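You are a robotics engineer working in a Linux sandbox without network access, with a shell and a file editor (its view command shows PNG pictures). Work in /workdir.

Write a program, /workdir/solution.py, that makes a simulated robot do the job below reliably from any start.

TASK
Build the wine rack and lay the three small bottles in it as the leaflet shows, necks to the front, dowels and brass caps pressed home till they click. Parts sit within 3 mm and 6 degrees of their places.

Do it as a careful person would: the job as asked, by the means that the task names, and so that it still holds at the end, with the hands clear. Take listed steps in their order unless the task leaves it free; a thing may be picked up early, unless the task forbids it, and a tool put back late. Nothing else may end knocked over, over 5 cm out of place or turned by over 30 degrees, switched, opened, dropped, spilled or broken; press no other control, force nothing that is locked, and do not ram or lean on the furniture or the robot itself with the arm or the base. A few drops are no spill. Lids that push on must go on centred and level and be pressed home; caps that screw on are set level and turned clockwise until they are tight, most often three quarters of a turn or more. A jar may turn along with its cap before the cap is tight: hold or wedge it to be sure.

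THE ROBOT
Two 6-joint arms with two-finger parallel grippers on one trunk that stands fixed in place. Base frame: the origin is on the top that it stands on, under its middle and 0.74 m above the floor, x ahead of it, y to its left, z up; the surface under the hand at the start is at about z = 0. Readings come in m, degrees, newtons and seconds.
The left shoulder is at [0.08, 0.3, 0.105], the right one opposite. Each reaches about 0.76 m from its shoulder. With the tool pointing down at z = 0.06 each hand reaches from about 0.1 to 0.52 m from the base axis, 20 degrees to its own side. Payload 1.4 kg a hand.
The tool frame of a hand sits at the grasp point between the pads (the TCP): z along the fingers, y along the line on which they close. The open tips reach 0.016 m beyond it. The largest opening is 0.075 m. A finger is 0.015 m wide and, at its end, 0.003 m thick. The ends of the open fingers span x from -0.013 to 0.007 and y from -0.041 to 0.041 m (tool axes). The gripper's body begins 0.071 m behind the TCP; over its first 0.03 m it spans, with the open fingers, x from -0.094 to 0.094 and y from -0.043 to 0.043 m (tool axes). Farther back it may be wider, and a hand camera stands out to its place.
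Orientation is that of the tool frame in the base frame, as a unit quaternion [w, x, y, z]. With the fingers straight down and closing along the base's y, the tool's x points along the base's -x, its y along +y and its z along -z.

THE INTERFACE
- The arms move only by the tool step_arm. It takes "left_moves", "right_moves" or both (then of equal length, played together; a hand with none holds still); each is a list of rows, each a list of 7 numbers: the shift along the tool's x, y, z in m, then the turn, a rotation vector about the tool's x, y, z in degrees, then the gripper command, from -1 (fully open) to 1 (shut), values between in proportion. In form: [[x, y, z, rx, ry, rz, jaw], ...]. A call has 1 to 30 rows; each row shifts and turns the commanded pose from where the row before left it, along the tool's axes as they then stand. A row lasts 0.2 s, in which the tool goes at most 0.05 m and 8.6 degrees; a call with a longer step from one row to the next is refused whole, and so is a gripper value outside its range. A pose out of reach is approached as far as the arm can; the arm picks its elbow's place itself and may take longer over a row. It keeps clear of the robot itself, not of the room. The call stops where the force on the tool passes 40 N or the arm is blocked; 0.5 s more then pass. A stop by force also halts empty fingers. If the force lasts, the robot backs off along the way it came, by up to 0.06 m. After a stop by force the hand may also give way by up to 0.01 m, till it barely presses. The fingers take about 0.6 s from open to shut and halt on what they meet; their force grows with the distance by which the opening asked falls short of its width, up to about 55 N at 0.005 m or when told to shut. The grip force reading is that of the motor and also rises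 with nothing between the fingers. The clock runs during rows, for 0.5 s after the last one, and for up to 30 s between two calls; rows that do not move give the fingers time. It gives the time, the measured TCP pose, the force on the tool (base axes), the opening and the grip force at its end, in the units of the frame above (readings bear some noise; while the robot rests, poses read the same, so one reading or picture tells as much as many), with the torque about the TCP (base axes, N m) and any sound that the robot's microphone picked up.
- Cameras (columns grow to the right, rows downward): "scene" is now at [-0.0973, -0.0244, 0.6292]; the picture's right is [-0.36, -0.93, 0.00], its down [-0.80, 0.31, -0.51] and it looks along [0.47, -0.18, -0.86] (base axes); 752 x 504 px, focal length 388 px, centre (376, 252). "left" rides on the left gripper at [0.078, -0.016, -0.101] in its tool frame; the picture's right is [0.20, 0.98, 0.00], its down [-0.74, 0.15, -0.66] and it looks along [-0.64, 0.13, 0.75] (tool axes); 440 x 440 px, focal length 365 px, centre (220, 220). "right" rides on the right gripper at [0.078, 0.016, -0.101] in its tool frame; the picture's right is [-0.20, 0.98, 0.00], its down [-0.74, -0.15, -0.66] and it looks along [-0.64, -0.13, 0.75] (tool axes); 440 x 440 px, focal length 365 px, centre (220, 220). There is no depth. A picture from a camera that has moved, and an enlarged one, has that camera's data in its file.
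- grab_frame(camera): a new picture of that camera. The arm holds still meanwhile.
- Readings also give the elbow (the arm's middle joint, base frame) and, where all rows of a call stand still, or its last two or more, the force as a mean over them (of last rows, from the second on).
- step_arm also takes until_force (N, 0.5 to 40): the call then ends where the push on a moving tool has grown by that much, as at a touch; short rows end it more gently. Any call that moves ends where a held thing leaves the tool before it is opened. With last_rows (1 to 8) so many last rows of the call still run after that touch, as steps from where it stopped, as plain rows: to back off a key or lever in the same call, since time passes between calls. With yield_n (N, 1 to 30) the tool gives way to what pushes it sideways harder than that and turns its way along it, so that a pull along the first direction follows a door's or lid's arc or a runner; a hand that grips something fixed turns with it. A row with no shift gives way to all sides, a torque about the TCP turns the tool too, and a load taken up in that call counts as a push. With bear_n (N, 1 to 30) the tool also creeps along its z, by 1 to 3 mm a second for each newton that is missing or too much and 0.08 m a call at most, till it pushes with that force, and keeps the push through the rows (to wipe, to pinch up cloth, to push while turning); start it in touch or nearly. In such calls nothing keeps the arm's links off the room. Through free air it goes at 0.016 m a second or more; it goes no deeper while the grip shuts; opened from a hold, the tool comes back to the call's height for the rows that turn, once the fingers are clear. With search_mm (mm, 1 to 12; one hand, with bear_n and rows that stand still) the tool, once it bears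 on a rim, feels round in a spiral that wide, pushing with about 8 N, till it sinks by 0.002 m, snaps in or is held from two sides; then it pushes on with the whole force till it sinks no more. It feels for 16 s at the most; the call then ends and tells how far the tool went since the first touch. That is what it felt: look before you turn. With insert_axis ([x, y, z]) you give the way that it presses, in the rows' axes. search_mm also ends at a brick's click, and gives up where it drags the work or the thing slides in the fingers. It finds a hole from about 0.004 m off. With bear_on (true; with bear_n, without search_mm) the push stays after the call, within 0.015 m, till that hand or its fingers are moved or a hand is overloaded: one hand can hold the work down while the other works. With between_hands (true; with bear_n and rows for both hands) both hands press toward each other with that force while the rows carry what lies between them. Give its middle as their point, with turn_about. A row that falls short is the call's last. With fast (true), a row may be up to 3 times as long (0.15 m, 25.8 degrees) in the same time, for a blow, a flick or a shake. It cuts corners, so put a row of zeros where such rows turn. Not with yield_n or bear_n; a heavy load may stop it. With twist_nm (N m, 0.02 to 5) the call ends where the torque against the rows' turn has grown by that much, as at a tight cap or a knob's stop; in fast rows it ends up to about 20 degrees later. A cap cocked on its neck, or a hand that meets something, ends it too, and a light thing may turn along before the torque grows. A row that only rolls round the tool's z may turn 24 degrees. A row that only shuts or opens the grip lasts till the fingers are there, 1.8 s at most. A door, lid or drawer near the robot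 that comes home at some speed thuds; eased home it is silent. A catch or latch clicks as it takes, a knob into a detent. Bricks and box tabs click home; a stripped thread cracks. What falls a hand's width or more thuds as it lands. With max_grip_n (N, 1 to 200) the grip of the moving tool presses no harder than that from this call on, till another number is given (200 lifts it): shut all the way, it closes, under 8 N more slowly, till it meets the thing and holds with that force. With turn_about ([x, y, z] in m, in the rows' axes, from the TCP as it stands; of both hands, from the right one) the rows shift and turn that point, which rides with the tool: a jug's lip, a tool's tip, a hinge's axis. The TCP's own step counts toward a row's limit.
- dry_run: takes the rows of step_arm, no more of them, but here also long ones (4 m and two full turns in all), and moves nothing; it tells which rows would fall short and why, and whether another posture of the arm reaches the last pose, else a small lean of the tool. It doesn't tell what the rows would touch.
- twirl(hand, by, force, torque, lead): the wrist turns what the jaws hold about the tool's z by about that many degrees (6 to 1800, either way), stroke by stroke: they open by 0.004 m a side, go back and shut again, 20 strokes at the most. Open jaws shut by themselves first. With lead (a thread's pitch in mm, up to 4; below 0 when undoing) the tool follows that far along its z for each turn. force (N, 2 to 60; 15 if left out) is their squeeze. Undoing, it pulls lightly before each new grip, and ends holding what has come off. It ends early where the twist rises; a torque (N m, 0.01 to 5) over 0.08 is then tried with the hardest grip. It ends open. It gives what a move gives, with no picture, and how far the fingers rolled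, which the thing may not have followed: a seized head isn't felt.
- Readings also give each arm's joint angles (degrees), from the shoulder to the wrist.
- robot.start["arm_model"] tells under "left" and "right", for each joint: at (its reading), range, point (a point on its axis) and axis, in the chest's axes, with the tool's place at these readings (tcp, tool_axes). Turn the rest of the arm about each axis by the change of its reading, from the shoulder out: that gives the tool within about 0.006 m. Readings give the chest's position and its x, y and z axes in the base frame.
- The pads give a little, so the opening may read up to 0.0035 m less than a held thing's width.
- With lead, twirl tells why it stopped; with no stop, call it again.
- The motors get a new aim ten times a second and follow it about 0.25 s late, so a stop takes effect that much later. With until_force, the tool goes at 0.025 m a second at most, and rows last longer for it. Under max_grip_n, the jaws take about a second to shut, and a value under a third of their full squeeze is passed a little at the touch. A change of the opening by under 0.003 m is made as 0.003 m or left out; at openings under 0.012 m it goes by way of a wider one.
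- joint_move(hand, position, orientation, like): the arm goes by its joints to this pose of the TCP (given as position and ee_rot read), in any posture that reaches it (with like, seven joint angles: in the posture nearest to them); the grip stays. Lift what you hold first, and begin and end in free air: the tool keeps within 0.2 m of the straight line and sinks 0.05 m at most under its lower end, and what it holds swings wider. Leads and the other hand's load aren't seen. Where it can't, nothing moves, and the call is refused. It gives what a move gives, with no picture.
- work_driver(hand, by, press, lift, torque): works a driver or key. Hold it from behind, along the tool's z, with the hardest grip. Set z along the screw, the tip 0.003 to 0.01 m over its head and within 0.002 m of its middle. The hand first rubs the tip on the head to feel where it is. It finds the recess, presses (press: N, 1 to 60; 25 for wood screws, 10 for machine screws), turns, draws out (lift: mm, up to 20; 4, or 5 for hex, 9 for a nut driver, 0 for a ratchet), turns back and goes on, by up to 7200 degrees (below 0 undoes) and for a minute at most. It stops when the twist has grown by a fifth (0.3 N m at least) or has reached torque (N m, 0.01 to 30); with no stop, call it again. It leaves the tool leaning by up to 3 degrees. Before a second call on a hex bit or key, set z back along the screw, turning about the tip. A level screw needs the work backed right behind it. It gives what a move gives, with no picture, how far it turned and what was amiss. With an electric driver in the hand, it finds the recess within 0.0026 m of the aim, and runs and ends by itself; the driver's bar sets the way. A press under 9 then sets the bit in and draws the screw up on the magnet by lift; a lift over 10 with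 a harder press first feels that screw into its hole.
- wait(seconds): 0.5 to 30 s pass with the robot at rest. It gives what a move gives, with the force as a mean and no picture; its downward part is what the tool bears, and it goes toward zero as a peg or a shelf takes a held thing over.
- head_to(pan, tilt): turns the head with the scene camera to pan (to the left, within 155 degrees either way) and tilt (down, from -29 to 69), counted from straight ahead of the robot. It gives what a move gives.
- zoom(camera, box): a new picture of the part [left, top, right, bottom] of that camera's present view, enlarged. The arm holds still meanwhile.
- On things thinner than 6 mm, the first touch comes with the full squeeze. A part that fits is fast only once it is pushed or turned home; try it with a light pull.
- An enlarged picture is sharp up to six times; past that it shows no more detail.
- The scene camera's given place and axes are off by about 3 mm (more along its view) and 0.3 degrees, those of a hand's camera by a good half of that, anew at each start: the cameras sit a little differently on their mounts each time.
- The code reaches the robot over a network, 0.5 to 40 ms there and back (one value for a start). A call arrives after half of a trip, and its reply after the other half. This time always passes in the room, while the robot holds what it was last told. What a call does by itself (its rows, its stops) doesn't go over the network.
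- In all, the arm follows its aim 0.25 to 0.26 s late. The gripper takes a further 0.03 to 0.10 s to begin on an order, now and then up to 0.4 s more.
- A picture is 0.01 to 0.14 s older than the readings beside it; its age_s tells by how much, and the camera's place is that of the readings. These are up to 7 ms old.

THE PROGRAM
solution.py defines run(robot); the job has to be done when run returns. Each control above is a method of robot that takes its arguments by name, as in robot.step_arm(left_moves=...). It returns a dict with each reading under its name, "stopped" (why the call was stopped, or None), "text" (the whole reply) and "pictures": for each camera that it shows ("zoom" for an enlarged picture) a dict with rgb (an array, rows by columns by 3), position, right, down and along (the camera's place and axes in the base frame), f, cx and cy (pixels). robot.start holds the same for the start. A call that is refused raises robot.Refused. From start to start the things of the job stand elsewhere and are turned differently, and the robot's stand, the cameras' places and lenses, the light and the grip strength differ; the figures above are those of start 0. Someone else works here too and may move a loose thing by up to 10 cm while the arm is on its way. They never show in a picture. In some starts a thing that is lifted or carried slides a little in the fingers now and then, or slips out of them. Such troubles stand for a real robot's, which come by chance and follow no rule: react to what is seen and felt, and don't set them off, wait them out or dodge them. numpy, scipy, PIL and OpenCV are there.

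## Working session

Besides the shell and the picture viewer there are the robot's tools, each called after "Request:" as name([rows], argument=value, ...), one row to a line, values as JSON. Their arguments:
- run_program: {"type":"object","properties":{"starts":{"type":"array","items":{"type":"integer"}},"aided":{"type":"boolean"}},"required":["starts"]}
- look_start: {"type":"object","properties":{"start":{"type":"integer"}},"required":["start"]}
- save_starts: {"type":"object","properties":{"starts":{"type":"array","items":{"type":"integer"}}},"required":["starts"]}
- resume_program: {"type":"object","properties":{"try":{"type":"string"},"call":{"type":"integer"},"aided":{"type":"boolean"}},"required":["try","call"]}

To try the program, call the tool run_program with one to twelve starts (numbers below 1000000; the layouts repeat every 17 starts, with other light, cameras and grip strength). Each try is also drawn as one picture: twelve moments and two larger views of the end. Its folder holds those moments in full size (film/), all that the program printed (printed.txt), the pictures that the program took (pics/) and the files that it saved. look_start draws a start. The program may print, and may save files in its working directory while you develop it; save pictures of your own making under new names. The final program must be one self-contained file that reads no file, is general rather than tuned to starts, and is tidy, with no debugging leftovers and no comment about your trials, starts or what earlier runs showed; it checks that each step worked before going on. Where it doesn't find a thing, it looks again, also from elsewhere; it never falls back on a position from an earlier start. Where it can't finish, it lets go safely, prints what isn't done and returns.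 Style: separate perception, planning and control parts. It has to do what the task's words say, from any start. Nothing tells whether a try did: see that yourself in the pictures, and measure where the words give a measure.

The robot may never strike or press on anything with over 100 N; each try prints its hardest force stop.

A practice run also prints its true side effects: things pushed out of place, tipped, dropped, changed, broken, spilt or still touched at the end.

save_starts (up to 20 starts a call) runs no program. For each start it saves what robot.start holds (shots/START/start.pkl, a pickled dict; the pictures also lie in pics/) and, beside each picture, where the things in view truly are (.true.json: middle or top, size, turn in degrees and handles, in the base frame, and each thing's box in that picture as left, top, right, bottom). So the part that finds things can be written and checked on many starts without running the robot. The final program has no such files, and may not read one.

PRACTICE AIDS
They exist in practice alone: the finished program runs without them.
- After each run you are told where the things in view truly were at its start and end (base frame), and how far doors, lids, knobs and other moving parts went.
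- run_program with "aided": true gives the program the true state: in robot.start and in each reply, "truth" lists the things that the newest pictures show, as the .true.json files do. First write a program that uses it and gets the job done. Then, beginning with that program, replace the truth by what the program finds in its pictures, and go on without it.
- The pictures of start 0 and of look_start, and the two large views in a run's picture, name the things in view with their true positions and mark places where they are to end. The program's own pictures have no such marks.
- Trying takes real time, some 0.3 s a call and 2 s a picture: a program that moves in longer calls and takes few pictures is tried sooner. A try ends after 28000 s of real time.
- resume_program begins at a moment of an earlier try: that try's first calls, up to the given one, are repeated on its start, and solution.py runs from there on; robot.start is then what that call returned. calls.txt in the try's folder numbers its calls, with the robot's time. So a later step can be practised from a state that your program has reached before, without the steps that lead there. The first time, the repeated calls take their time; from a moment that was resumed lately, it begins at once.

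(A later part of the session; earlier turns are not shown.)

```bash
cd /workdir; cat src/80_skills*
```

```text
# ======================================================================================
# Control: picking, carrying, fitting and dragging, each checked by look or feel
# ======================================================================================

class Skills:
    """What the hands can do with the parts."""

    def __init__(self, robot, bench):
        self.bench = bench
        self.arms = {hand: Arm(robot, hand, bench.linkages[hand]) for hand in SIDE}
        self.eyes = Eyes(robot, bench, self.arms)

    def travel(self, arm, angles, gap=None):
        """Takes an arm through free air to these angles, with the other one parked."""
        for other in self.arms.values():
            if other is not arm and np.abs(other.angles - PARKED[other.hand]).max() > 5 * DEG:
                self.go(other, PARKED[other.hand])
        self.go(arm, angles, gap)

    def go(self, arm, angles, gap=None):
        load = np.zeros((0, 3)) if arm.load is None else apply(arm.load.offset, arm.load.shape.skin)
        legs = Planner(self.bench).way(arm.hand, arm.angles, angles, max(arm.gap, gap or 0), load)
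        if legs is None:
            raise Missed("no free way")
        arm.anchor()
        arm.sweep(legs, jaw=None if gap is None else jaw_for(gap))
        self.feel(arm)

    def feel(self, arm):
        """Checks that the fingers still hold their load."""
        if arm.load and abs(arm.gap - arm.width) > 3 * MM:
            part, arm.load, arm.weight = arm.load, None, 0.0
            self.bench.lose(part)
            raise Missed(f"the {part.kind} slipped out")

    def see(self, camera, parts=(), points=None, slide=None):
        """Takes in a picture, in which a load may have slid; it has to show these parts near where they were thought to be."""
        view = self.eyes.shot(camera, points)
        if camera in self.arms and self.arms[camera].load:
            self.feel(self.arms[camera])
            self.bench.refit(view, camera, self.arms[camera].load)
        support = self.bench.look(view, camera, slide)
        for part in parts:
            if support.get(part, 1) < SEEN and self.bench.refit(view, camera, part) < SEEN:
                self.bench.refute(part)
                raise Missed(f"the {part.kind} is not where it was")

    def inspect(self, part):
        """Looks at a part with both hands' cameras, to tell at what height it lies."""
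        part.doubt(spread(3, 4), shift(*part.middle))
        for hand, arm in self.arms.items():
            if (angles := Planner(self.bench).outlook(hand, part.middle)) is not None:
                self.travel(arm, angles)
                self.see(hand, [part])
        self.see("scene", points=apply(part.pose, part.shape.skin))

    def nudge(self, part, start, shifts, T):
        """Pushes a lying part to about T with the shut fingers."""
        arm = self.arms[start.hand]
        self.travel(arm, arm.reach(above(start.tool, Planner.HOVER)), 0)
        self.see(arm.hand, [part])
        arm.arrive(start.tool, 1.2 * MM)
        for way in np.cumsum(shifts, 0):
            arm.glide(shift(*way) @ start.tool, 0.015, free=False)
        arm.glide(shift(*way - 0.5 * shifts[0]) @ above(start.tool, 3 * MM), 0.03)
        self.rise(arm)
        self.bench.set_down(part, T, shifts=5, yaw=4)
        self.see(arm.hand, [part])

    def grip(self, part, hold):
        """Closes a hand on a part."""
        part.reframe(hold.pose)
        arm, grasp = self.arms[hold.hand], hold.grasp.tool
        self.travel(arm, arm.reach(above(hold.tool, Planner.HOVER)), hold.opening)
        self.see(arm.hand, [part])
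        if hold.slack < 6 * MM:
            tips = np.array([(0, 0, 15 * MM)])
            clear = max(apply(part.pose, part.shape.skin)[:, 2].max() + 6 * MM - apply(part.pose @ grasp, tips)[0, 2], 10 * MM)
            arm.glide(above(part.pose @ grasp, min(clear, Planner.HOVER)))
            self.see(arm.hand, [part])
            arm.aim(part.pose @ grasp, tips, 1 * MM, False, 3)
        goal = part.pose @ grasp
        arm.arrive(goal, 1.5 * MM)
        if norm(arm.tool[:3, 3] - goal[:3, 3]) > 4 * MM:
            raise Missed(f"the fingers did not get down to the {part.kind}")
        arm.close(200)
        if not -4.5 * MM < arm.gap - hold.grasp.width < 2.5 * MM:
            arm.open(hold.opening)
            self.bench.refute(part)
            raise Missed(f"the fingers missed the {part.kind}")
        off = untwist(inv(arm.tool) @ goal) * (1, 0, 1, 0, 1, 0)
        part.attach(arm.linkage, arm.tool @ twist(off) @ inv(grasp), spread([0.6, 0.3, 0.5], [0.7, 1.5, 1]), arm.tool)
        arm.load, arm.width = part, arm.gap
        return arm

    def pick(self, part, hold):
        arm = self.grip(part, hold)
        self.bench.vacate(part)
        part.state, arm.weight = "held", BOTTLE_WEIGHT * (part.kind in BOTTLES)
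        self.rise(arm)
        self.see(arm.hand)
        return arm

    def bring(self, arm, goals, height, shown=()):
        """Carries the load to that height above the best of the goal poses, where a look has to show some parts; gives the hold."""
        part = arm.load
        for _ in range(3):
            before, planner = part.offset, Planner(self.bench, part)
            grasp = Grasp(inv(before), arm.width / MM + 1.5, 0)
            hold = planner.hold(arm.hand, grasp, [T for goal in goals for T in variants(part.kind, goal)])
            if hold is None:
                raise Missed(f"the {part.kind} cannot be set down as it is held")
            self.travel(arm, arm.reach(above(hold.tool, max(height, Planner.HOVER))))
            self.see(arm.hand, shown)
            if norm(apply(before, part.shape.skin) - apply(part.offset, part.shape.skin)).max() < 6 * MM:
                break
        return hold

    def release(self, arm, opening):
        """Opens the fingers on the load; gives its pose."""
        arm.weight = 0.0
        arm.relax()
        part, T = arm.load, arm.load.pose
        arm.open(opening)
        part.attach(None, T, spread(2, 2))
        part.state, arm.load = "loose" if part.state == "held" else part.state, None
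        return T

    def rise(self, arm):
        for height in (Planner.HOVER, 0.6 * Planner.HOVER, 0.3 * Planner.HOVER):
            if joint_room(arm.linkage.solve(above(arm.tool, height))) > 0:
                return arm.glide(above(arm.tool, height), 0.08)

    def lower(self, arm, T, give):
        """Lowers the load till it rests at T."""
        for _ in range(3):
            arm.glide(above(T, -give) @ inv(arm.load.offset), 0.02, free=False)
            if arm.load.pose[2, 3] < T[2, 3] + 0.7 * MM:
                break

    def put_down(self, arm, goals):
        """Sets the load down at one of these poses."""
        part, hold = arm.load, self.bring(arm, goals, 0)
        arm.glide(above(hold.pose, 5 * MM) @ inv(part.offset))
        self.lower(arm, hold.pose, 0.8 * MM)
        self.release(arm, hold.opening)
        self.bench.set_down(part, hold.pose, shifts=2)
        self.rise(arm)
        self.see(arm.hand, [part])

    def entry(self, place, spin):
        """The pose in which a part just meets the plinth's hole or its pegs' tops."""
        home = self.bench.plinth.pose @ place.local @ spin
        if not place.pegs:
            return above(home, 12 * MM)
        tops = np.array([apply(peg.part.pose, peg.part.shape.length * EZ) for peg in place.pegs])
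        swing = wrap(bearing(tops[1] - tops[0]) - bearing(home[:3, 0]), np.pi) if len(tops) > 1 else 0
        return pose(rot(EZ, swing) @ home[:3, :3], tops.mean(0))

    def fit(self, arm, place):
        """Puts the load in its place in the rack."""
        part, plinth = arm.load, self.bench.plinth
        home = plinth.pose @ place.local
        rise = 14 * MM if part.kind in BOTTLES else self.entry(place, np.eye(4))[2, 3] - home[2, 3]
        hold = self.bring(arm, [home], rise + 15 * MM, [plinth, part])
        spin = inv(home) @ hold.pose
        if part.kind in BOTTLES:
            self.lay(arm, place, spin)
        else:
            self.thread(arm, place, spin)
        self.bench.fill(place, part)
        with self.letting_go(arm, place, hold):
            self.seat(arm, place, spin)

    def mend(self, place, hold):
        """Sets a part right that sits poorly in its place."""
        arm = self.grip(place.part, hold)
        with self.letting_go(arm, place, hold):
            self.true_up(arm, place)
            self.seat(arm, place, self.spin(place))

    @contextmanager
    def letting_go(self, arm, place, hold):
        """Leaves the load in the rack, come what may, and looks how it sits."""
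        part = arm.load
        try:
            yield
        finally:
            if arm.load:
                self.bench.leave(place, self.release(arm, hold.opening))
                self.rise(arm)
        self.see(arm.hand, [part, self.bench.plinth])

    def spin(self, place):
        """The turn that takes a place's frame to the one in which its part is held."""
        home = self.bench.plinth.pose @ place.local
        if place.kind in RAILS:
            return turn(EZ, np.pi * (home[:3, 0] @ place.part.pose[:3, 0] < 0))
        return turn(EZ, bearing((inv(home) @ place.part.pose)[:3, 0]))

    def true_up(self, arm, place):
        """Moves a part that is in its place within its play, till it is square."""
        for _ in range(2):
            self.see(arm.hand, [place.part])
            home = self.bench.plinth.pose @ place.local @ self.spin(place)
            home[2, 3] = place.part.pose[2, 3] + 2 * MM * (place.kind in BOTTLES)
            arm.arrive(home @ inv(place.part.offset), 0.6 * MM, False)

    def lay(self, arm, place, spin):
        """Lines a bottle up just above its notches."""
        part, plinth = arm.load, self.bench.plinth
        ends = apply(part.offset, [(0, 0, 35 * MM), (0, 0, 155 * MM)])
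        arm.glide(above(plinth.pose @ place.local @ spin, 12 * MM) @ inv(part.offset), 0.04)
        self.see(arm.hand, [part])
        self.see("scene", points=apply(part.pose, part.shape.skin))
        arm.glide(above(plinth.pose @ place.local @ spin, 5 * MM) @ inv(part.offset), 0.04)
        arm.aim(plinth.pose @ place.local @ spin @ inv(part.offset), ends, 1 * MM, False, 3)

    def thread(self, arm, place, spin):
        """Gets the load's holes over their pegs, or a dowel into its hole."""
        def tool(height):
            return shift(*aside) @ above(self.entry(place, spin), height) @ inv(part.offset)

        def depth():
            return self.entry(place, spin)[2, 3] - apply(part.pose, place.mouths)[:, 2].max()

        part = arm.load
        for attempt in range(8):
            aside = 1.0 * MM * (attempt > 1) * rot(EZ, 2.4 * attempt) @ EX
            arm.glide(tool(6 * MM), 0.05)
            if depth() > -3 * MM:
                arm.glide(tool(7 * MM), 0.05)
            if attempt % 2 == 0:
                spots = apply(self.entry(place, spin), np.r_[place.mouths - 10 * MM * EZ, place.mouths + 25 * MM * EZ])
                self.see(arm.hand, [part, *(peg.part for peg in place.pegs)], spots)
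                self.see("scene", points=spots)
            drop, _ = arm.aim(tool(-0.5 * MM), apply(part.offset, place.mouths), 0.6 * MM)
            arm.land(drop, 5.5 * MM)
            for force in (3, 7):
                if 1 * MM < depth() < 4.5 * MM:
                    arm.push(above(arm.tool, -3 * MM), part.offset[:3, 3], force)
            if depth() > 4.5 * MM:
                return
            if len(place.mouths) == 1 and depth() < 2 * MM:
                support, top = (place.pegs[0].part, place.pegs[0].part.shape.length) if place.pegs else (self.bench.plinth, 16 * MM)
                self.bench.touch(part, place.mouths[0], support, top - 0.5 * MM)
            arm.glide(above(arm.tool, 5 * MM))
        raise Missed(f"the {part.kind} does not go in")

    def seat(self, arm, place, spin):
        """Slides the load down, and presses it home if it is to click."""
        part, home = arm.load, self.bench.plinth.pose @ place.local @ spin
        if part.kind in BOTTLES:
            return self.lower(arm, home, 1.5 * MM)
        if place.kind in ("post", "cap") or place.pegs and not place.mends:
            entry = self.entry(place, spin)
            home = above(entry, home[2, 3] - entry[2, 3])
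        tool, foot, arm.clicked = home @ inv(part.offset), part.offset[:3, 3], part.clicked
        if not place.clicks:
            arm.glide(above(tool, -0.5 * MM), 0.04, free=False)
        for force in (5, 11, 17, 24, 31) if place.clicks else (2, 5, 9):
            if arm.clicked if place.clicks else part.pose[2, 3] - home[2, 3] < 1.2 * MM:
                break
            arm.push(tool, foot, force)
        part.clicked = arm.clicked

    def drag(self, place, hold, target):
        """Drags the plinth to a level pose by a rail that is on it, or only to its middle by a dowel, about which it swivels."""
        plinth, arm = self.bench.plinth, self.grip(place.part, hold)
        with self.letting_go(arm, place, hold):
            for _ in range(12):
                start, pivot = plinth.pose, place.part.pose[:3, 3] if place.clicks else plinth.pose[:3, 3]
                way, swing = (target - start)[:3, 3] * (1, 1, 0), wrap(bearing(target[:3, 0]) - bearing(start[:3, 0]))
                if norm(way) < 8 * MM and abs(swing) < 3 * DEG or norm(way) < 20 * MM and place.clicks:
                    break
                swing = np.clip(swing, -24 * DEG, 24 * DEG) * (norm(way) < 25 * MM)
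                way *= min(1, 0.05 / norm(way))
                effort = DRAG / np.hypot(norm(way), DRAG_RADIUS * swing)
                held, goal = inv(arm.tool) @ start, shift(*way) @ start @ turn(EZ, swing * (not place.clicks))
                wrench = np.r_[effort * way, 0, 0, effort * DRAG_RADIUS ** 2 * swing * (not place.clicks)]
                arm.haul(goal @ inv(held), apply(inv(arm.tool), pivot), wrench, 0.05)
                arm.relax()
                self.feel(arm)
                lever, now = pivot - start[:3, 3], arm.tool @ held
                now = about(now[:3, 3] + lever, np.cross(lever, way)[2] / (DRAG_RADIUS ** 2 + lever @ lever)) @ now
                plinth.attach(None, level(*now[:2, 3], 0, bearing(now[:3, 0])), spread([4, 4, 0.1], [0.03, 0.03, 3]))
                for part in self.bench.known():
                    if part.parent is plinth:
                        part.doubt(spread(0.3, 1))
                self.see("scene", [plinth], apply(plinth.pose, plinth.shape.skin), [plinth])
            self.true_up(arm, place)
```

```bash
cd /workdir; cat src/90_job*; cat dev/hooks.py dev/mk.sh dev/st.py dev/ed.py dev/tr.sh
```

```text
# ======================================================================================
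# The job
# ======================================================================================

# Tool poses (x, y, z in m, heading and lean in degrees) from which the hands' cameras overlook the bench
OUTLOOKS = {"right": [(0.27, -0.12, 0.15, 50, 15), (0.24, -0.03, 0.16, 75, 30), (0.27, -0.26, 0.15, -30, 12)],
            "left": [(0.24, 0.2, 0.16, -30, 15), (0.32, 0.2, 0.16, -85, 15)]}


class Job:
    """Decides what to do next from the state of the bench, and mends what goes wrong."""
    MOST_STEPS, MOST_TROUBLES, MOST_DRAGS = 110, 7, 6

    def __init__(self, robot):
        self.bench = Bench()
        self.skills = Skills(robot, self.bench)
        self.arms, self.eyes = self.skills.arms, self.skills.eyes
        self.tried, self.inspected = {part: [] for part in self.bench.parts}, set()
        self.drags, self.calibrated = 0, False
        self.mishaps = (Missed, robot.Refused, np.linalg.LinAlgError)

    def park(self):
        for arm in sorted(self.arms.values(), key=lambda arm: -np.abs(arm.angles - PARKED[arm.hand]).max()):
            if np.abs(arm.angles - PARKED[arm.hand]).max() > 5 * DEG:
                self.skills.go(arm, PARKED[arm.hand])

    def survey(self):
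        """Finds all parts with the scene camera, with the arms out of its way."""
        self.park()
        self.arms["right"].sweep([ASIDE])
        view = self.eyes.mosaic()
        self.bench.review(view, "scene")
        self.inspected.clear()
        self.arms["right"].sweep([[ASIDE[0], PARKED["right"]]])

    def tour(self):
        """Looks the bench over with the hands' cameras, which also shows how far the arms are off their readings."""
        for hand, outlooks in OUTLOOKS.items():
            arm = self.arms[hand]
            for *point, heading, lean in outlooks:
                T = shift(*point) @ tool_turn(heading * DEG, lean * DEG)
                self.skills.travel(arm, arm.reach(Planner(self.bench).clear_of_all(hand, T)))
                view = self.eyes.shot(hand)
                for part, support in self.bench.look(view, hand).items():
                    if support < GONE:
                        self.bench.refute(part)
                if self.calibrated and self.bench.lost():
                    self.bench.search(view, hand, 1.3)
        self.calibrated = True

    def facing(self):
        """The plinth's pose for building: between the boards, with its front to the robot."""
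        boards, now = [board.pose for board in self.bench.known(*BOARDS)], self.bench.plinth.pose
        if len(boards) < 2:
            return level(*now[:2, 3], 0, -np.pi / 2)
        x, y = np.mean([T[:2, 3] for T in boards], 0)
        return level(x - 0.04, y, 0, np.mean([bearing(T[:, 0]) for T in boards]) - np.pi / 2)

    def carry(self, part, goals, place=None):
        """Makes the next move of a part's route to one of the goal poses; tells whether there is a route."""
        if part.toppled and part not in self.inspected:
            self.inspected.add(part)
            self.skills.inspect(part)
        _, start, end, last = Planner(self.bench, part).route(goals, place is not None, self.tried[part])
        if start is None:
            return False
        self.tried[part].append((start.hand, start.grasp))
        arm = self.skills.pick(part, start)
        if last and place:
            self.skills.fit(arm, place)
        else:
            self.skills.put_down(arm, [end.pose])
        return True

    def clear(self, part, keep_out=()):
        """Moves a loose part out of these circles and away from where the plinth is and is to be."""
        keep_out = [*keep_out, *((T[:3, 3], 0.175) for T in (self.bench.plinth.pose, self.facing()))]
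        goals = Planner(self.bench, part).resting_places(part.middle, part.kind not in BOTTLES + RAILS, 8, keep_out)
        return bool(goals) and self.carry(part, goals)

    def loose(self, *kinds):
        return [part for part in self.bench.known(*kinds) if part.state == "loose" and part.kind not in ["plinth", *FIXTURES]]

    def adopt(self):
        """Takes on a loose part that is found in a free place."""
        for place in self.bench.free_places():
            for part in self.loose(place.kind):
                aside, up = place.error(inv(self.bench.plinth.pose) @ part.pose)
                if aside < 5 * MM and up < 9 * MM:
                    part.attach(self.bench.plinth, part.pose, spread(1, 1))
                    self.bench.fill(place, part)
                    return True
        return False

    def flaw(self, place):
        """What is amiss with the part in a place, if anything."""
        aside, up = place.error(inv(self.bench.plinth.pose) @ place.part.pose)
        if place.clicks and not place.part.clicked:
            return "did not click"
        if place.clicks and place.part.state == "built in":
            return None
        if up > 2.4 * MM:
            return "is not fully down"
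        return "is not square" if aside > (2.2 if place.local[2, 3] < 20 * MM or place.kind in BOTTLES else 4) * MM else None

    def fitted(self, *kinds):
        return [place for place in chain(*self.bench.steps) if place.part and place.part.state == "fitted" and (not kinds or place.kind in kinds)]

    def mend(self):
        for place in self.fitted():
            if place.mends < 2 and self.flaw(place):
                place.mends += 1
                if hold := Planner(self.bench, place.part).purchase():
                    self.skills.mend(place, hold)
                    return True
        return False

    def make_room(self):
        """Clears the plinth's surroundings and drags it to where the arms work well and its front faces the robot."""
        plinth, places, target = self.bench.plinth, self.bench.free_places(), self.facing()
        now, kinds = plinth.pose, [place.kind for place in places]
        far, askew = norm(now[:2, 3] - target[:2, 3]) > 35 * MM, abs(bearing((inv(target) @ now)[:, 0])) > 10 * DEG
        cramped = far and any(place.kind == "dowel" and cramped_spot((now @ place.local)[:3, 3]) for place in places)
        due = (far or askew) and self.drags < self.MOST_DRAGS and not any(place.part for place in self.bench.steps[2])
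        course = drag_course(now, target if due else now)
        for part in self.loose():
            skin = apply(part.pose, part.shape.skin)
            near = min(plinth.shape.distance(apply(inv(T), skin)).min() for T in course) < 8 * MM
            if near and (part.kind not in kinds or cramped) and self.clear(part):
                return True
        if cramped:
            course = drag_course(now, shift(*(target - now)[:3, 3]) @ now)[:3]
        for place in self.fitted(*(["dowel"] if cramped else RAILS)) if due else ():
            self.drags += 1
            if hold := Planner(self.bench, place.part).handle(course):
                self.skills.drag(place, hold, target)
                return True
        return False

    def build(self):
        """Takes a part to a free place, or else moves something that keeps it from being taken."""
        plinth, places = self.bench.plinth, self.bench.free_places()
        if places[0].kind in ("dowel", "post", "cap"):
            places.sort(key=lambda place: -norm((plinth.pose @ place.local)[:2, 3] - (0.06, -0.3)))
        for place in places:
            home = plinth.pose @ place.local
            for part in sorted(self.loose(place.kind), key=lambda part: (not part.upright, norm(part.middle - home[:3, 3]))):
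                if self.carry(part, [home], place):
                    return True
        return any(self.work_free(part) for part in self.loose(*(place.kind for place in places)))

    def work_free(self, part):
        """Makes room for the fingers at a part, by moving a neighbour or by nudging the part itself."""
        def gap(other):
            return other.shape.distance(apply(inv(other.pose) @ part.pose, part.shape.skin)).min()

        def clear(other):
            return self.clear(other, [(part.middle, part.shape.reach + 0.11)])

        neighbours = sorted((other for other in self.loose() if other is not part and gap(other) < 70 * MM), key=gap)
        if any(Planner(self.bench, part, [other]).holds(part.pose) and clear(other) for other in neighbours):
            return True
        if part.toppled and (push := Planner(self.bench, part).nudge()):
            self.skills.nudge(part, *push)
            return True
        return any(map(clear, neighbours))

    def advance(self):
        """Does the next piece of work; tells whether there was any."""
        bench = self.bench
        if bench.stale:
            self.survey()
        if not self.calibrated:
            self.tour()
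            return True
        needed = ["plinth"] + [place.kind for place in bench.free_places()]
        if bench.lost("plinth") or bench.lost(*needed) and not self.loose(*needed):
            self.tour()
            if bench.lost("plinth") or not self.loose(*needed):
                raise Missed(f"the {bench.lost(*needed)[0].kind} is nowhere to be seen")
        if self.adopt() or self.mend() or bench.free_places() and (self.make_room() or self.build()):
            return True
        if bench.free_places():
            raise Missed(f"there is no way to fit the {bench.free_places()[0].kind}")
        return False

    def free_hands(self):
        """Lifts the hands off what they were at, and sets down what they hold."""
        for arm in self.arms.values():
            if np.abs(arm.angles - PARKED[arm.hand]).max() > 5 * DEG:
                arm.relax()
                with suppress(Missed):
                    self.skills.feel(arm)
                with suppress(Missed):
                    self.skills.rise(arm)
            if part := arm.load:
                planner = Planner(self.bench, part)
                self.skills.put_down(arm, [T for upright in (True, False) for T in planner.resting_places(part.middle, upright, 8)])

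    def work(self):
        """Goes on till a last survey shows nothing more to do, or too many troubles come in a row."""
        troubles, checked = 0, False
        for _ in range(self.MOST_STEPS):
            try:
                if troubles:
                    self.free_hands()
                busy, troubles = self.advance(), 0
                if checked and not busy:
                    return
                checked = not busy
                self.bench.stale |= checked
            except self.mishaps as trouble:
                print(f"Trouble: {trouble}.")
                troubles, self.bench.stale = troubles + 1, True
                if troubles == self.MOST_TROUBLES:
                    break
        for step in (self.free_hands, self.park):
            with suppress(*self.mishaps):
                step()

    def report(self):
        for place in chain(*self.bench.steps):
            if flaw := self.flaw(place) if place.part else "is not in its place":
                print(f"Not done: a {place.kind} {flaw}.")


def run(robot):
    job = Job(robot)
    job.work()
    job.report()


# ---------------- development hooks ----------------
import pickle, time, os, sys, traceback, functools, glob
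np.set_printoptions(precision=1, suppress=True, linewidth=200)
NAMES = {'limestone plinth': 'plinth', 'two bottle back rail': 'low back rail', 'two bottle neck rail': 'low neck rail', 'one bottle back rail': 'top back rail', 'one bottle neck rail': 'top neck rail', 'brass post cap': 'cap', 'rack post': 'post', 'beech dowel': 'dowel', 'small rose bottle': 'rose', 'small merlot bottle': 'merlot', 'small chardonnay bottle': 'chardonnay'}
class Dev:
    n = 0; t = 0; troubles = 0; robot = None; depth = 0; pics = 0; truth = []; log = None; job = None; heard = []
def say(*a):
    if Dev.log is None: Dev.log = open('dev.txt', 'a')
    print('%d %.0fs' % (Dev.n, Dev.t), ' ' * Dev.depth, *a, file=Dev.log); Dev.log.flush()
class Proxy:
    def __getattr__(self, name):
        if name.startswith('__'): raise AttributeError(name)
        if name in ('start', 'Refused'): return getattr(Dev.robot, name)
        def call(**kw):
            r = getattr(Dev.robot, name)(**kw)
            Dev.n += 1; Dev.t = r.get('t', Dev.t); Dev.last = r if 't' in r else Dev.last
            if r.get('truth'): Dev.truth = r['truth']
            for l in r['text'].splitlines():
                if l.startswith('heard'): say('!!', l)
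            if r.get('stopped'): say('!! stopped', r['stopped'])
            s = dict(r); s['pictures'] = {c: {k: v for k, v in p.items() if k != 'rgb'} for c, p in r.get('pictures', {}).items()}
            with open('log.pkl', 'ab') as f: pickle.dump((Dev.n, name, kw, s), f)
            return r
        return call
def pname(p): return p.kind.replace(' rail', '').replace(' ', '_') + (str([q for q in Dev.job.bench.parts if q.kind == p.kind].index(p)) if p.kind in ('dowel', 'post', 'cap') else '')
def short(a):
    if isinstance(a, Part): return pname(a) + str(np.round(a.middle * 1e3).astype(int))
    if isinstance(a, Hold): return 'hold(%s lean %d x %d z %d slack %.0f cost %.1f head %d)' % (a.hand, np.degrees(np.arctan2(a.grasp.tool[0, 2], -a.grasp.tool[2, 2])), a.grasp.tool[0, 3] * 1e3, a.grasp.tool[2, 3] * 1e3, a.slack * 1e3, a.cost, np.degrees(bearing(-a.tool[:, 0])))
    if isinstance(a, Arm): return a.hand
    if isinstance(a, Place): return 'place(%s %d %d)' % (a.kind, a.local[0, 3] * 1e3, a.local[1, 3] * 1e3)
    return ''
def trace(cls, name, after=None, quiet=False):
    f = getattr(cls, name)
    @functools.wraps(f)
    def g(self, *a, **k):
        if not quiet: say(name, *map(short, a))
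        Dev.depth += 1
        try: r = f(self, *a, **k)
        except Missed as e:
            if not getattr(e, 'said', 0): say('** ', e); e.said = 1; Dev.troubles += 1
            raise
        finally: Dev.depth -= 1
        if after: say(' ' + name + ':', after(self, r, *a, **k))
        return r
    setattr(cls, name, g)
def rel(p):
    pl = Dev.job.bench.plinth; T = inv(pl.pose) @ p.pose
    return '%s at %s ax %s' % (pname(p), T[:3, 3] * 1e3, np.degrees(T[:2, 2]) if p.kind not in BOTTLES else np.degrees(T[[0, 2], 2])) + (' yaw %.1f' % np.degrees(wrap(bearing(T[:, 0]), np.pi)) if p.kind in RAILS else '')
def terr(p):
    c = [q for q in Dev.truth if NAMES.get(q['name']) == p.kind and norm(p.middle - q['centre']) < .02]
    return 'err %s' % ((p.middle - min(c, key=lambda q: norm(p.middle - q['centre']))['centre']) * 1e3) if c else ''
def state(arm):
    return 'F %s gap %.1f ' % (np.array(Dev.last[arm.hand + '_force']), arm.gap * 1e3) + (rel(arm.load) + ' ' + terr(arm.load) if arm.load else 'tool %s' % (arm.tool[:3, 3] * 1e3))
def inhand(arm):
    T = inv(arm.load.offset); return 'inhand %s lean %.1f roll %.1f' % (T[:3, 3] * 1e3, np.degrees(np.arctan2(T[0, 2], -T[2, 2])), np.degrees(T[1, 2]))
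_look = Bench.look
def look(self, view, camera, slide=None):
    before = {p: p.middle for p in self.known()}; t = time.process_time()
    if Dev.keep: pickle.dump((self, camera, slide, View(view.rgb, view.f, view.c, view.T)), open('look%03d.pkl' % Dev.n, 'wb'))
    s = _look(self, view, camera, slide); t = time.process_time() - t
    out = []
    for p, v in s.items():
        if p.kind == 'finger':
            if v < .5: out.append('fin %.2f' % v)
        elif p.state == 'held' or v < .6 or norm(p.middle - before[p]) > .001 or len(s) < 6:
            out.append('%s %.2f' % (pname(p), v) + (' d%s' % ((p.middle - before[p]) * 1e3) if norm(p.middle - before[p]) > .0005 else ''))
    say('look', camera, 'f%d n%d cpu%.1f' % (view.f, len(s), t), '|'.join(out))
    im = view.rgb.copy(); back = inv(self.cameras[camera].pose)
    parts = self.known() + (self.linkages[camera].fingers if camera in SIDE else [])
    cov = [(a, back @ b, c) for a, b, c in self.covers(camera, parts)]; Ms = [(p.shape, back @ p.pose, 0.) for p in parts]
    for i, (sh, M, _) in enumerate(Ms):
        P = apply(M, sh.skin)
        if not (view.inside(view.pixels(P)) & (P[:, 2] > .02)).any(): continue
        X, D, W = visible_edges(view, sh, M, Ms[:i] + Ms[i + 1:] + cov, 4)
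        for u in np.round(project_edges(view, M, X, D)[0]).astype(int): im[u[1], u[0]] = (0, 255, 255)
    cv2.imwrite('v%03d.jpg' % Dev.n, im[..., ::-1], [cv2.IMWRITE_JPEG_QUALITY, 93, cv2.IMWRITE_JPEG_SAMPLING_FACTOR, cv2.IMWRITE_JPEG_SAMPLING_FACTOR_444])
    return s
Bench.look = look
def errors(job):
    out = []
    for q in Dev.truth:
        c = job.bench.known(NAMES.get(q['name'], '?'))
        if c:
            p = min(c, key=lambda p: norm(p.middle - q['centre'])); e = (p.middle - q['centre']) * 1e3
            if norm(e) > 4: out.append('%s %s' % (pname(p), e))
    return ' '.join(out)
for n in ('grip', 'put_down', 'thread', 'drag', 'lay', 'mend', 'nudge'): trace(Skills, n)
trace(Skills, 'true_up', lambda s, r, arm, *a: state(arm), True)
trace(Bench, 'refute'); trace(Skills, 'inspect', lambda s, r, p: short(p) + ' ' + terr(p))
trace(Job, 'clear')
trace(Skills, 'fit', lambda s, r, arm, place: rel(place.part) + ' ' + terr(place.part) + ' plinth ' + terr(s.bench.plinth) if place.part else 'NOT PLACED')
trace(Skills, 'seat', lambda s, r, arm, *a: state(arm), True)
_refit = Bench.refit
def refit(self, view, camera, part):
    before = part.pose; r = _refit(self, view, camera, part); d = untwist(inv(before) @ part.pose)
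    if norm(d) > 1e-9 or part.state != 'held': say('~~ refit', pname(part), part.state, '%.2f' % r, (part.pose - before)[:3, 3] * 1e3, np.degrees(d[3:]))
    return r
Bench.refit = refit
_see = Skills.see
def see(self, camera, *a, **k):
    try: _see(self, camera, *a, **k)
    finally:
        if camera in SIDE and self.arms[camera].load: say('  ' + inhand(self.arms[camera]), terr(self.arms[camera].load))
Skills.see = see
trace(Skills, 'see', None, True); trace(Skills, 'go', None, True); trace(Skills, 'pick', None, True)
trace(Arm, 'close', lambda s, r, *a: state(s), True)
trace(Arm, 'land', lambda s, r, *a: state(s), True)
trace(Arm, 'push', lambda s, r, *a: '%.0f ' % a[2] + state(s), True)
trace(Arm, 'haul', lambda s, r, T, *a: 'miss %s %.1fdeg ' % ((T[:3, 3] - s.tool[:3, 3]) * 1e3, np.degrees(untwist(T @ inv(s.tool))[5])) + state(s), True)
trace(Arm, 'aim', lambda s, r, *a, **k: 'off %.1f ' % (r[1] * 1e3) + state(s), True)
trace(Job, 'survey', lambda s, r: 'lost %s ' % [p.kind for p in s.bench.lost()] + errors(s))
trace(Job, 'tour', lambda s, r: ' '.join('%s off %s cam %s' % (h, np.degrees(s.bench.belief.mean[s.bench.linkages[h].offsets]), s.bench.belief.mean[s.bench.cameras[h].block][:3] * 1e3) for h in SIDE))
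trace(Job, 'free_hands')
_advance = Job.advance
class Stop(Exception): pass
def advance(self):
    tried, self.tried, mishaps, self.mishaps = self.tried, {}, self.mishaps, None
    for v in self.eyes.lenses.values(): v.cache = {}; v.__dict__.pop('tone', None)
    with open('state%03d.pkl' % Dev.n, 'wb') as f: pickle.dump({'job': self, 'n': Dev.n}, f)
    self.tried, self.mishaps = tried, mishaps
    done = sum(bool(p.part) for s in self.bench.steps for p in s)
    say('== advance', done, 'cpu %.0f' % time.process_time(), errors(self))
    if done >= CFG.get('stop', 99) or Dev.troubles >= CFG.get('troubles', 99): raise Stop()
    for p in self.fitted():
        if self.flaw(p) and p.mends < 2: say('?? flaw', self.flaw(p), rel(p.part), terr(p.part))
    return _advance(self)
Job.advance = advance
trace(Job, 'advance', None, True)
class Unp(pickle.Unpickler):
    def find_class(self, m, n): return globals()[n] if n in globals() and isinstance(globals()[n], type) and not m.startswith(('numpy', 'scipy')) else super().find_class(m, n)
_run = run
def run(robot):
    Dev.robot, Dev.last, Dev.keep = robot, robot.start, CFG.get('keep')
    pickle.dump(dict(robot.start), open('start.pkl', 'wb'))
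    if __name__ not in sys.modules or not hasattr(sys.modules[__name__], 'Job'):
        import types; m = types.ModuleType(__name__); m.__dict__.update(globals()); sys.modules[__name__] = m
    try:
        if robot.start.get('t', 1) > 0 and 'resume' in CFG:
            d = Unp(open(CFG['resume'], 'rb')).load(); job = Dev.job = d['job']; Dev.n = d['n']
            job.tried = {p: [] for p in job.bench.parts}; job.mishaps = (Missed, robot.Refused)
            for p in job.bench.parts: p.shape = SHAPES[p.kind]
            if 'exec' in CFG: exec(CFG['exec'], globals(), {'job': job})
            job.work(); job.report()
        else:
            init = Job.__init__
            def hooked(self, r): Dev.job = self; init(self, r)
            Job.__init__ = hooked
            _run(Proxy())
    except Stop: pass
    except Exception: say(traceback.format_exc()); print(traceback.format_exc()[-600:])
    job = Dev.job
    print('done', sum(bool(p.part) for s in job.bench.steps for p in s), 'troubles', Dev.troubles, 't', Dev.t, 'cpu %.0f' % time.process_time(), 'MB', __import__('resource').getrusage(0).ru_maxrss // 1024)
#!/bin/bash
# mk.sh 'dict(stop=4)' builds the dev solution; mk.sh final builds the clean one
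cd /workdir
if [ "$1" = final ]; then cat src/[1-9]*.py > solution.py; else (cat src/[1-9]*.py dev/hooks.py; echo "CFG = ${1:-dict()}") > solution.py; fi
python -m py_compile solution.py && echo built
"""st.load('019_start112', 135) -> module, job"""
import glob, numpy as np
from replay import module
def load(run, n=None, m=None):
    m = m or module()
    f = f'/workdir/runs/{run}/state{n:03d}.pkl' if n else sorted(glob.glob(f'/workdir/runs/{run}/state*.pkl'))[-1]
    job = m.Unp(open(f, 'rb')).load()['job']; m.Dev.job = job
    job.tried = {p: [] for p in job.bench.parts}
    for p in job.bench.parts: p.shape = m.SHAPES[p.kind]
    return m, job
import glob
def path(k): return glob.glob(f'/workdir/src/{k}_*.py')[0] if str(k).isdigit() else k
def sub(k, old, new, count=1):
    p=path(k);s=open(p).read(); assert s.count(old)==count,(p,old[:80],s.count(old)); open(p,'w').write(s.replace(old,new))
def between(k, a, b, new):
    p=path(k);s=open(p).read();i=s.index(a);j=s.index(b,i+1) if b else len(s);open(p,'w').write(s[:i]+new+s[j:])
#!/bin/bash
# tr.sh RUN [lines before] : what led to each trouble
grep -n -B${2:-8} -A1 -E '\*\*|Traceback' /workdir/runs/$1/dev.txt | cut -d- -f2- | sed -E 's/ +/ /g; s/cpu[0-9.]+ //' | cut -c1-${3:-170}
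```

```bash
cd /workdir; cat dev/t2.py dev/t5.py dev/replay.py dev/lib.py; ls runs; df -h /workdir | tail -1
```

```text
from sv import *
import sys
def bench_of(s,v):
    b=Bench();b.cameras['scene'].local=v.T
    b.linkages['left'].update(PARKED['left'],.075);b.linkages['right'].update(np.array([-95,50,30,70,90,0])*DEG,.075)
    return b
def mosaic_run(run):
    import replay
    F=replay.Fake(glob.glob(f'/workdir/runs/{run}')[0]);v=None;truth={}
    for n,name,kw,r in F.log:
        if name=='grab_frame' and v is None:
            b=View.of(dict(r['pictures']['scene'],rgb=cv2.imread(F.files[n])[...,::-1].copy()));v=b.crop(b.pixels(apply(inv(b.T),list(product(*WORK_AREA.T,(0,.09))))),4).scaled(1000)
        elif name=='zoom': v.paste(View.of(dict(r['pictures']['zoom'],rgb=cv2.imread(F.files[n])[...,::-1].copy())))
        elif v is not None: break
        for t in r.get('truth',[]): truth[(t['name'],tuple(t['centre']))]=dict(t,kind=K.get(t['name'],t['name']))
    return v,list(truth.values())
if __name__=='__main__':
  for s in sys.argv[1:]:
    v,tr=mosaic_of(int(s)) if s.isdigit() else mosaic_run(s);b=bench_of(s,v);t=time.process_time();b.search(v,'scene');l1=[p.kind for p in b.lost()]
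    if l1: b.search(v,'scene',1.6)
    t=time.process_time()-t
    out=[];err=[]
    off=np.median([min([p.middle-q['centre'] for p in b.known(q['kind'])],key=norm) for q in tr if b.known(q['kind'])],0)
    for q in tr:
        c=b.known(q['kind']);e=min([norm(p.middle-off-q['centre']) for p in c]+[9])
        if q['kind'] in SHAPES:
            if e>.006: out.append('%s %s off %.0f'%(q['kind'],q['centre'],e*1e3))
            else: err.append(e)
    print(s,'%.0fs'%t,'err %.1f/%.1f'%(np.mean(err)*1e3,max(err)*1e3),'lost',l1,[p.kind for p in b.lost()],out,flush=True)
    cv2.imwrite(f'/workdir/pics/det{s}.png',overlay(v,b.cameras['scene'].pose,[(p.shape,p.pose) for p in b.known()])[...,::-1])
    pickle.dump(b,open(f'/workdir/dev/bench{s}.pkl','wb'))
from t2 import *
def desc(h):
    T=h.tool;return '%s a%d %s sl%.0f c%.1f'%(h.hand[0],np.degrees(np.arctan2(h.grasp.tool[0,2],-h.grasp.tool[2,2])),np.round(T[:3,3]*1e3).astype(int),h.slack*1e3,h.cost)
def sim(b,part,goal,fit=True,goals=None):
    for k in range(4):
        t=time.process_time();P=Planner(b,part);c,a,e,last=P.route(goals(P) if goals else [goal],fit)
        if a is None: print('   NONE',part.kind,np.round(part.middle*1e3));break
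        w=P.way(a.hand,P.angles(a.hand,shift(z=.045)@a.tool,0),P.angles(a.hand,shift(z=.045)@e.tool,0),a.grasp.width,apply(inv(a.grasp.tool),part.shape.skin))
        if V or c>6 or w is None: print('   %s %.1f: %s -> %s %s %.1fs'%(part.kind,c,desc(a),desc(e),'NOWAY' if w is None else [len(l) for l in w],time.process_time()-t))
        part.attach(None,e.pose,spread(1,1))
        if last: return
    if goal is not None: part.attach(None,goal,spread(1,1))
V=0
if __name__=='__main__':
  V=sys.argv[1]=='v'
  for s in map(int,sys.argv[1+V:]):
    b=pickle.load(open(f'bench{s}.pkl','rb'));pl=b.known('plinth')[0];print(s,np.round(pl.middle*1e3),round(bearing(pl.pose[:3,0])/DEG))
    l,r=b.known(*BOARDS);mid=(l.pose[:3,3]+r.pose[:3,3])/2;F=level(mid[0]-.04,mid[1],0,-np.pi/2)
    for p in b.known('post','dowel'):
        if norm(p.middle[:2]-pl.middle[:2])<.15 or norm(p.middle[:2]-F[:2,3])<.15: sim(b,p,None,False,lambda P:P.resting_places(p.middle,True,8,[(pl.middle,.17),(F[:3,3],.17)]))
    at=lambda x,y,z:pl.pose@shift(x*MM,y*MM,z*MM)
    for p,c in zip(sorted(b.known('dowel'),key=lambda p:(not p.upright,p.middle[1])),sorted(CORNERS,key=lambda c:-at(*c,0)[1,3])[::-1]): sim(b,p,at(*c,2))
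    pl_parts=b.known('dowel');[p.attach(pl,p.pose,spread(1,1)) for p in pl_parts]
    s_=1 if at(0,60,0)[1,3]>at(0,-60,0)[1,3] else -1
    k=b.known('low back rail')[0];T=k.pose;sim(b,k,at(0,60*s_,16));k.attach(pl,at(0,60,16),spread(1,1))
    pl.attach(None,F,spread(1,1))
    sim(b,b.known('low neck rail')[0],at(0,-60,16))
    for kind,x in(('rose',-37),('chardonnay',37)): sim(b,b.known(kind)[0],at(x,95,49)@turn(EX,np.pi/2))
    for p,c in zip(sorted(b.known('post'),key=lambda p:p.middle[1]),[(95,60),(95,-60),(-95,60),(-95,-60)]): sim(b,p,at(*c,36))
    sim(b,b.known('top back rail')[0],at(0,60,86));sim(b,b.known('top neck rail')[0],at(0,-60,86))
    for p,c in zip(b.known('cap'),CORNERS): sim(b,p,at(*c,106))
    sim(b,b.known('merlot')[0],at(0,95,119)@turn(EX,np.pi/2))
"""replay.py RUN [STATE_N] [UNTIL_N]: runs the present dev build on a try's logged replies (in /tmp/rp)."""
import sys, os, glob, pickle, json, types, shutil
import numpy as np, cv2
class End(BaseException): pass
def load_log(run):
    f = open(run + '/log.pkl', 'rb'); out = []
    while True:
        try: out.append(pickle.load(f))
        except Exception: return out
class Fake:
    class Refused(Exception): pass
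    def __init__(self, run, first=0, until=10**9):
        self.run, self.log, self.until = run, load_log(run), until
        files = sorted(f for f in glob.glob(run + '/pics/*.png') if not os.path.basename(f).startswith('000'))
        files.sort(key=lambda f: int(os.path.basename(f).split('_')[0]))
        shots = [e[0] for e in self.log if e[3].get('pictures')]
        self.files = dict(zip(shots, files))
        self.log = [e for e in self.log if e[0] > first]
        self.start = pickle.load(open(run + '/start.pkl', 'rb')) if os.path.exists(run + '/start.pkl') else {'t': 0}
        if first: self.start = dict(self.start, t=1)
    def __getattr__(self, name):
        if name.startswith('__'): raise AttributeError(name)
        def call(**kw):
            if not self.log or self.log[0][0] > self.until: raise End()
            n, was, okw, r = self.log.pop(0)
            if was != name: print('call', n, 'was', was, 'now', name); raise End()
            for p in r['pictures'].values(): p['rgb'] = cv2.imread(self.files[n])[..., ::-1].copy()
            return r
        return call
def module():
    src = ''.join(open(f).read() for f in sorted(glob.glob('/workdir/src/[1-9]*.py'))) + open('/workdir/dev/hooks.py').read() + '\nCFG = {}\n'
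    m = types.ModuleType('sol'); sys.modules['sol'] = m; open('/tmp/sol.py', 'w').write(src); exec(compile(src, '/tmp/sol.py', 'exec'), m.__dict__); return m
def replay(run, first=0, until=10**9, m=None, **cfg):
    run = glob.glob(f'/workdir/runs/{run}')[0]; m = m or module()
    shutil.rmtree('/tmp/rp', ignore_errors=True); os.makedirs('/tmp/rp'); os.chdir('/tmp/rp')
    m.CFG.update(cfg)
    if first: m.CFG['resume'] = f'{run}/state{first:03d}.pkl'
    try: m.run(Fake(run, first, until))
    except End: pass
    return m
if __name__ == '__main__':
    replay(sys.argv[1], *map(int, sys.argv[2:])); print(open('/tmp/rp/dev.txt').read())
import glob as _g, os as _o
_o.environ.setdefault('OMP_NUM_THREADS','1')
for _f in sorted(_g.glob('/workdir/src/[1-8]*.py')): exec(compile(open(_f).read(),_f,'exec'))
from meas import *
np.set_printoptions(precision=4,suppress=True,linewidth=170)
def Tof(r,h):
    q=r[h+'_ee_rot'];return pose(Rotation.from_quat([*q[1:],q[0]]).as_matrix(),r[h+'_position'])
def overlay(view,C,items,k=1,covers=()):
    im=cv2.resize(view.rgb,None,fx=k,fy=k,interpolation=cv2.INTER_CUBIC) if k!=1 else view.rgb.copy()
    Ms=[(s,inv(C)@T,0.) for s,T in items];cv=[(s,inv(C)@T,g) for s,T,g in covers]
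    for i,(s,M,_) in enumerate(Ms):
        X,D,W=visible_edges(view,s,M,Ms[:i]+Ms[i+1:]+cv,spacing=4/k)
        for u in project_edges(view,M,X,D)[0]:
            u=np.round((u+.5)*k-.5).astype(int);im[u[1],u[0]]=(0,255,255)
    return im
002_start0
003_start0
004_start0
005_start0
006_start0
006_start17
007_start6
008_start0
009_start0
010_start0
011_start17
011_start18
011_start19
011_start20
011_start21
011_start22
011_start23
011_start24
011_start25
012_start26
012_start27
012_start28
012_start29
012_start30
012_start31
012_start32
012_start33
013_start6
013_start7
014_start6
015_start6
015_start7
016_start10
016_start3
016_start6
016_start7
019_start105
019_start107
019_start108
019_start111
019_start112
019_start116
020_start107
021_start129
022_start119
022_start120
022_start121
022_start123
022_start127
022_start129
022_start130
022_start131
022_start132
022_start134
022_start135
/dev/vda        252G  5.2G   76G   7% /
```

```bash
cd /workdir/dev; (time python t2.py 17 18 19 20 21 22 23 24 25 > /tmp/t2a_old.txt 2>&1) 2>&1 | grep real & (python t2.py 26 27 28 29 30 31 32 33 > /tmp/t2b_old.txt 2>&1); wait; cat /tmp/t2a_old.txt /tmp/t2b_old.txt | cut -c1-200
```

```text
real	2m57.020s
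17 17s err 1.1/3.1 lost [] [] []
18 18s err 1.2/2.9 lost [] [] []
19 19s err 0.8/1.8 lost [] [] []
20 17s err 1.4/4.0 lost [] [] []
21 17s err 1.7/3.9 lost [] [] []
22 22s err 1.4/3.7 lost [] [] []
23 20s err 0.8/2.5 lost [] [] []
24 20s err 1.6/3.7 lost [] [] []
25 20s err 0.7/1.9 lost [] [] []
26 17s err 1.7/4.0 lost [] [] []
27 17s err 1.5/3.6 lost [] [] ['dowel [0.192, 0.021, 0.015] off 7']
28 18s err 0.8/1.9 lost [] [] []
29 21s err 1.2/3.8 lost ['cap'] ['cap'] ['cap [0.137, -0.446, 0.02] off 69']
30 18s err 0.8/1.9 lost [] [] []
31 21s err 0.8/2.7 lost [] [] []
32 20s err 0.7/1.7 lost [] [] []
33 20s err 1.2/3.5 lost [] [] ['dowel [0.224, 0.007, 0.015] off 90']
```

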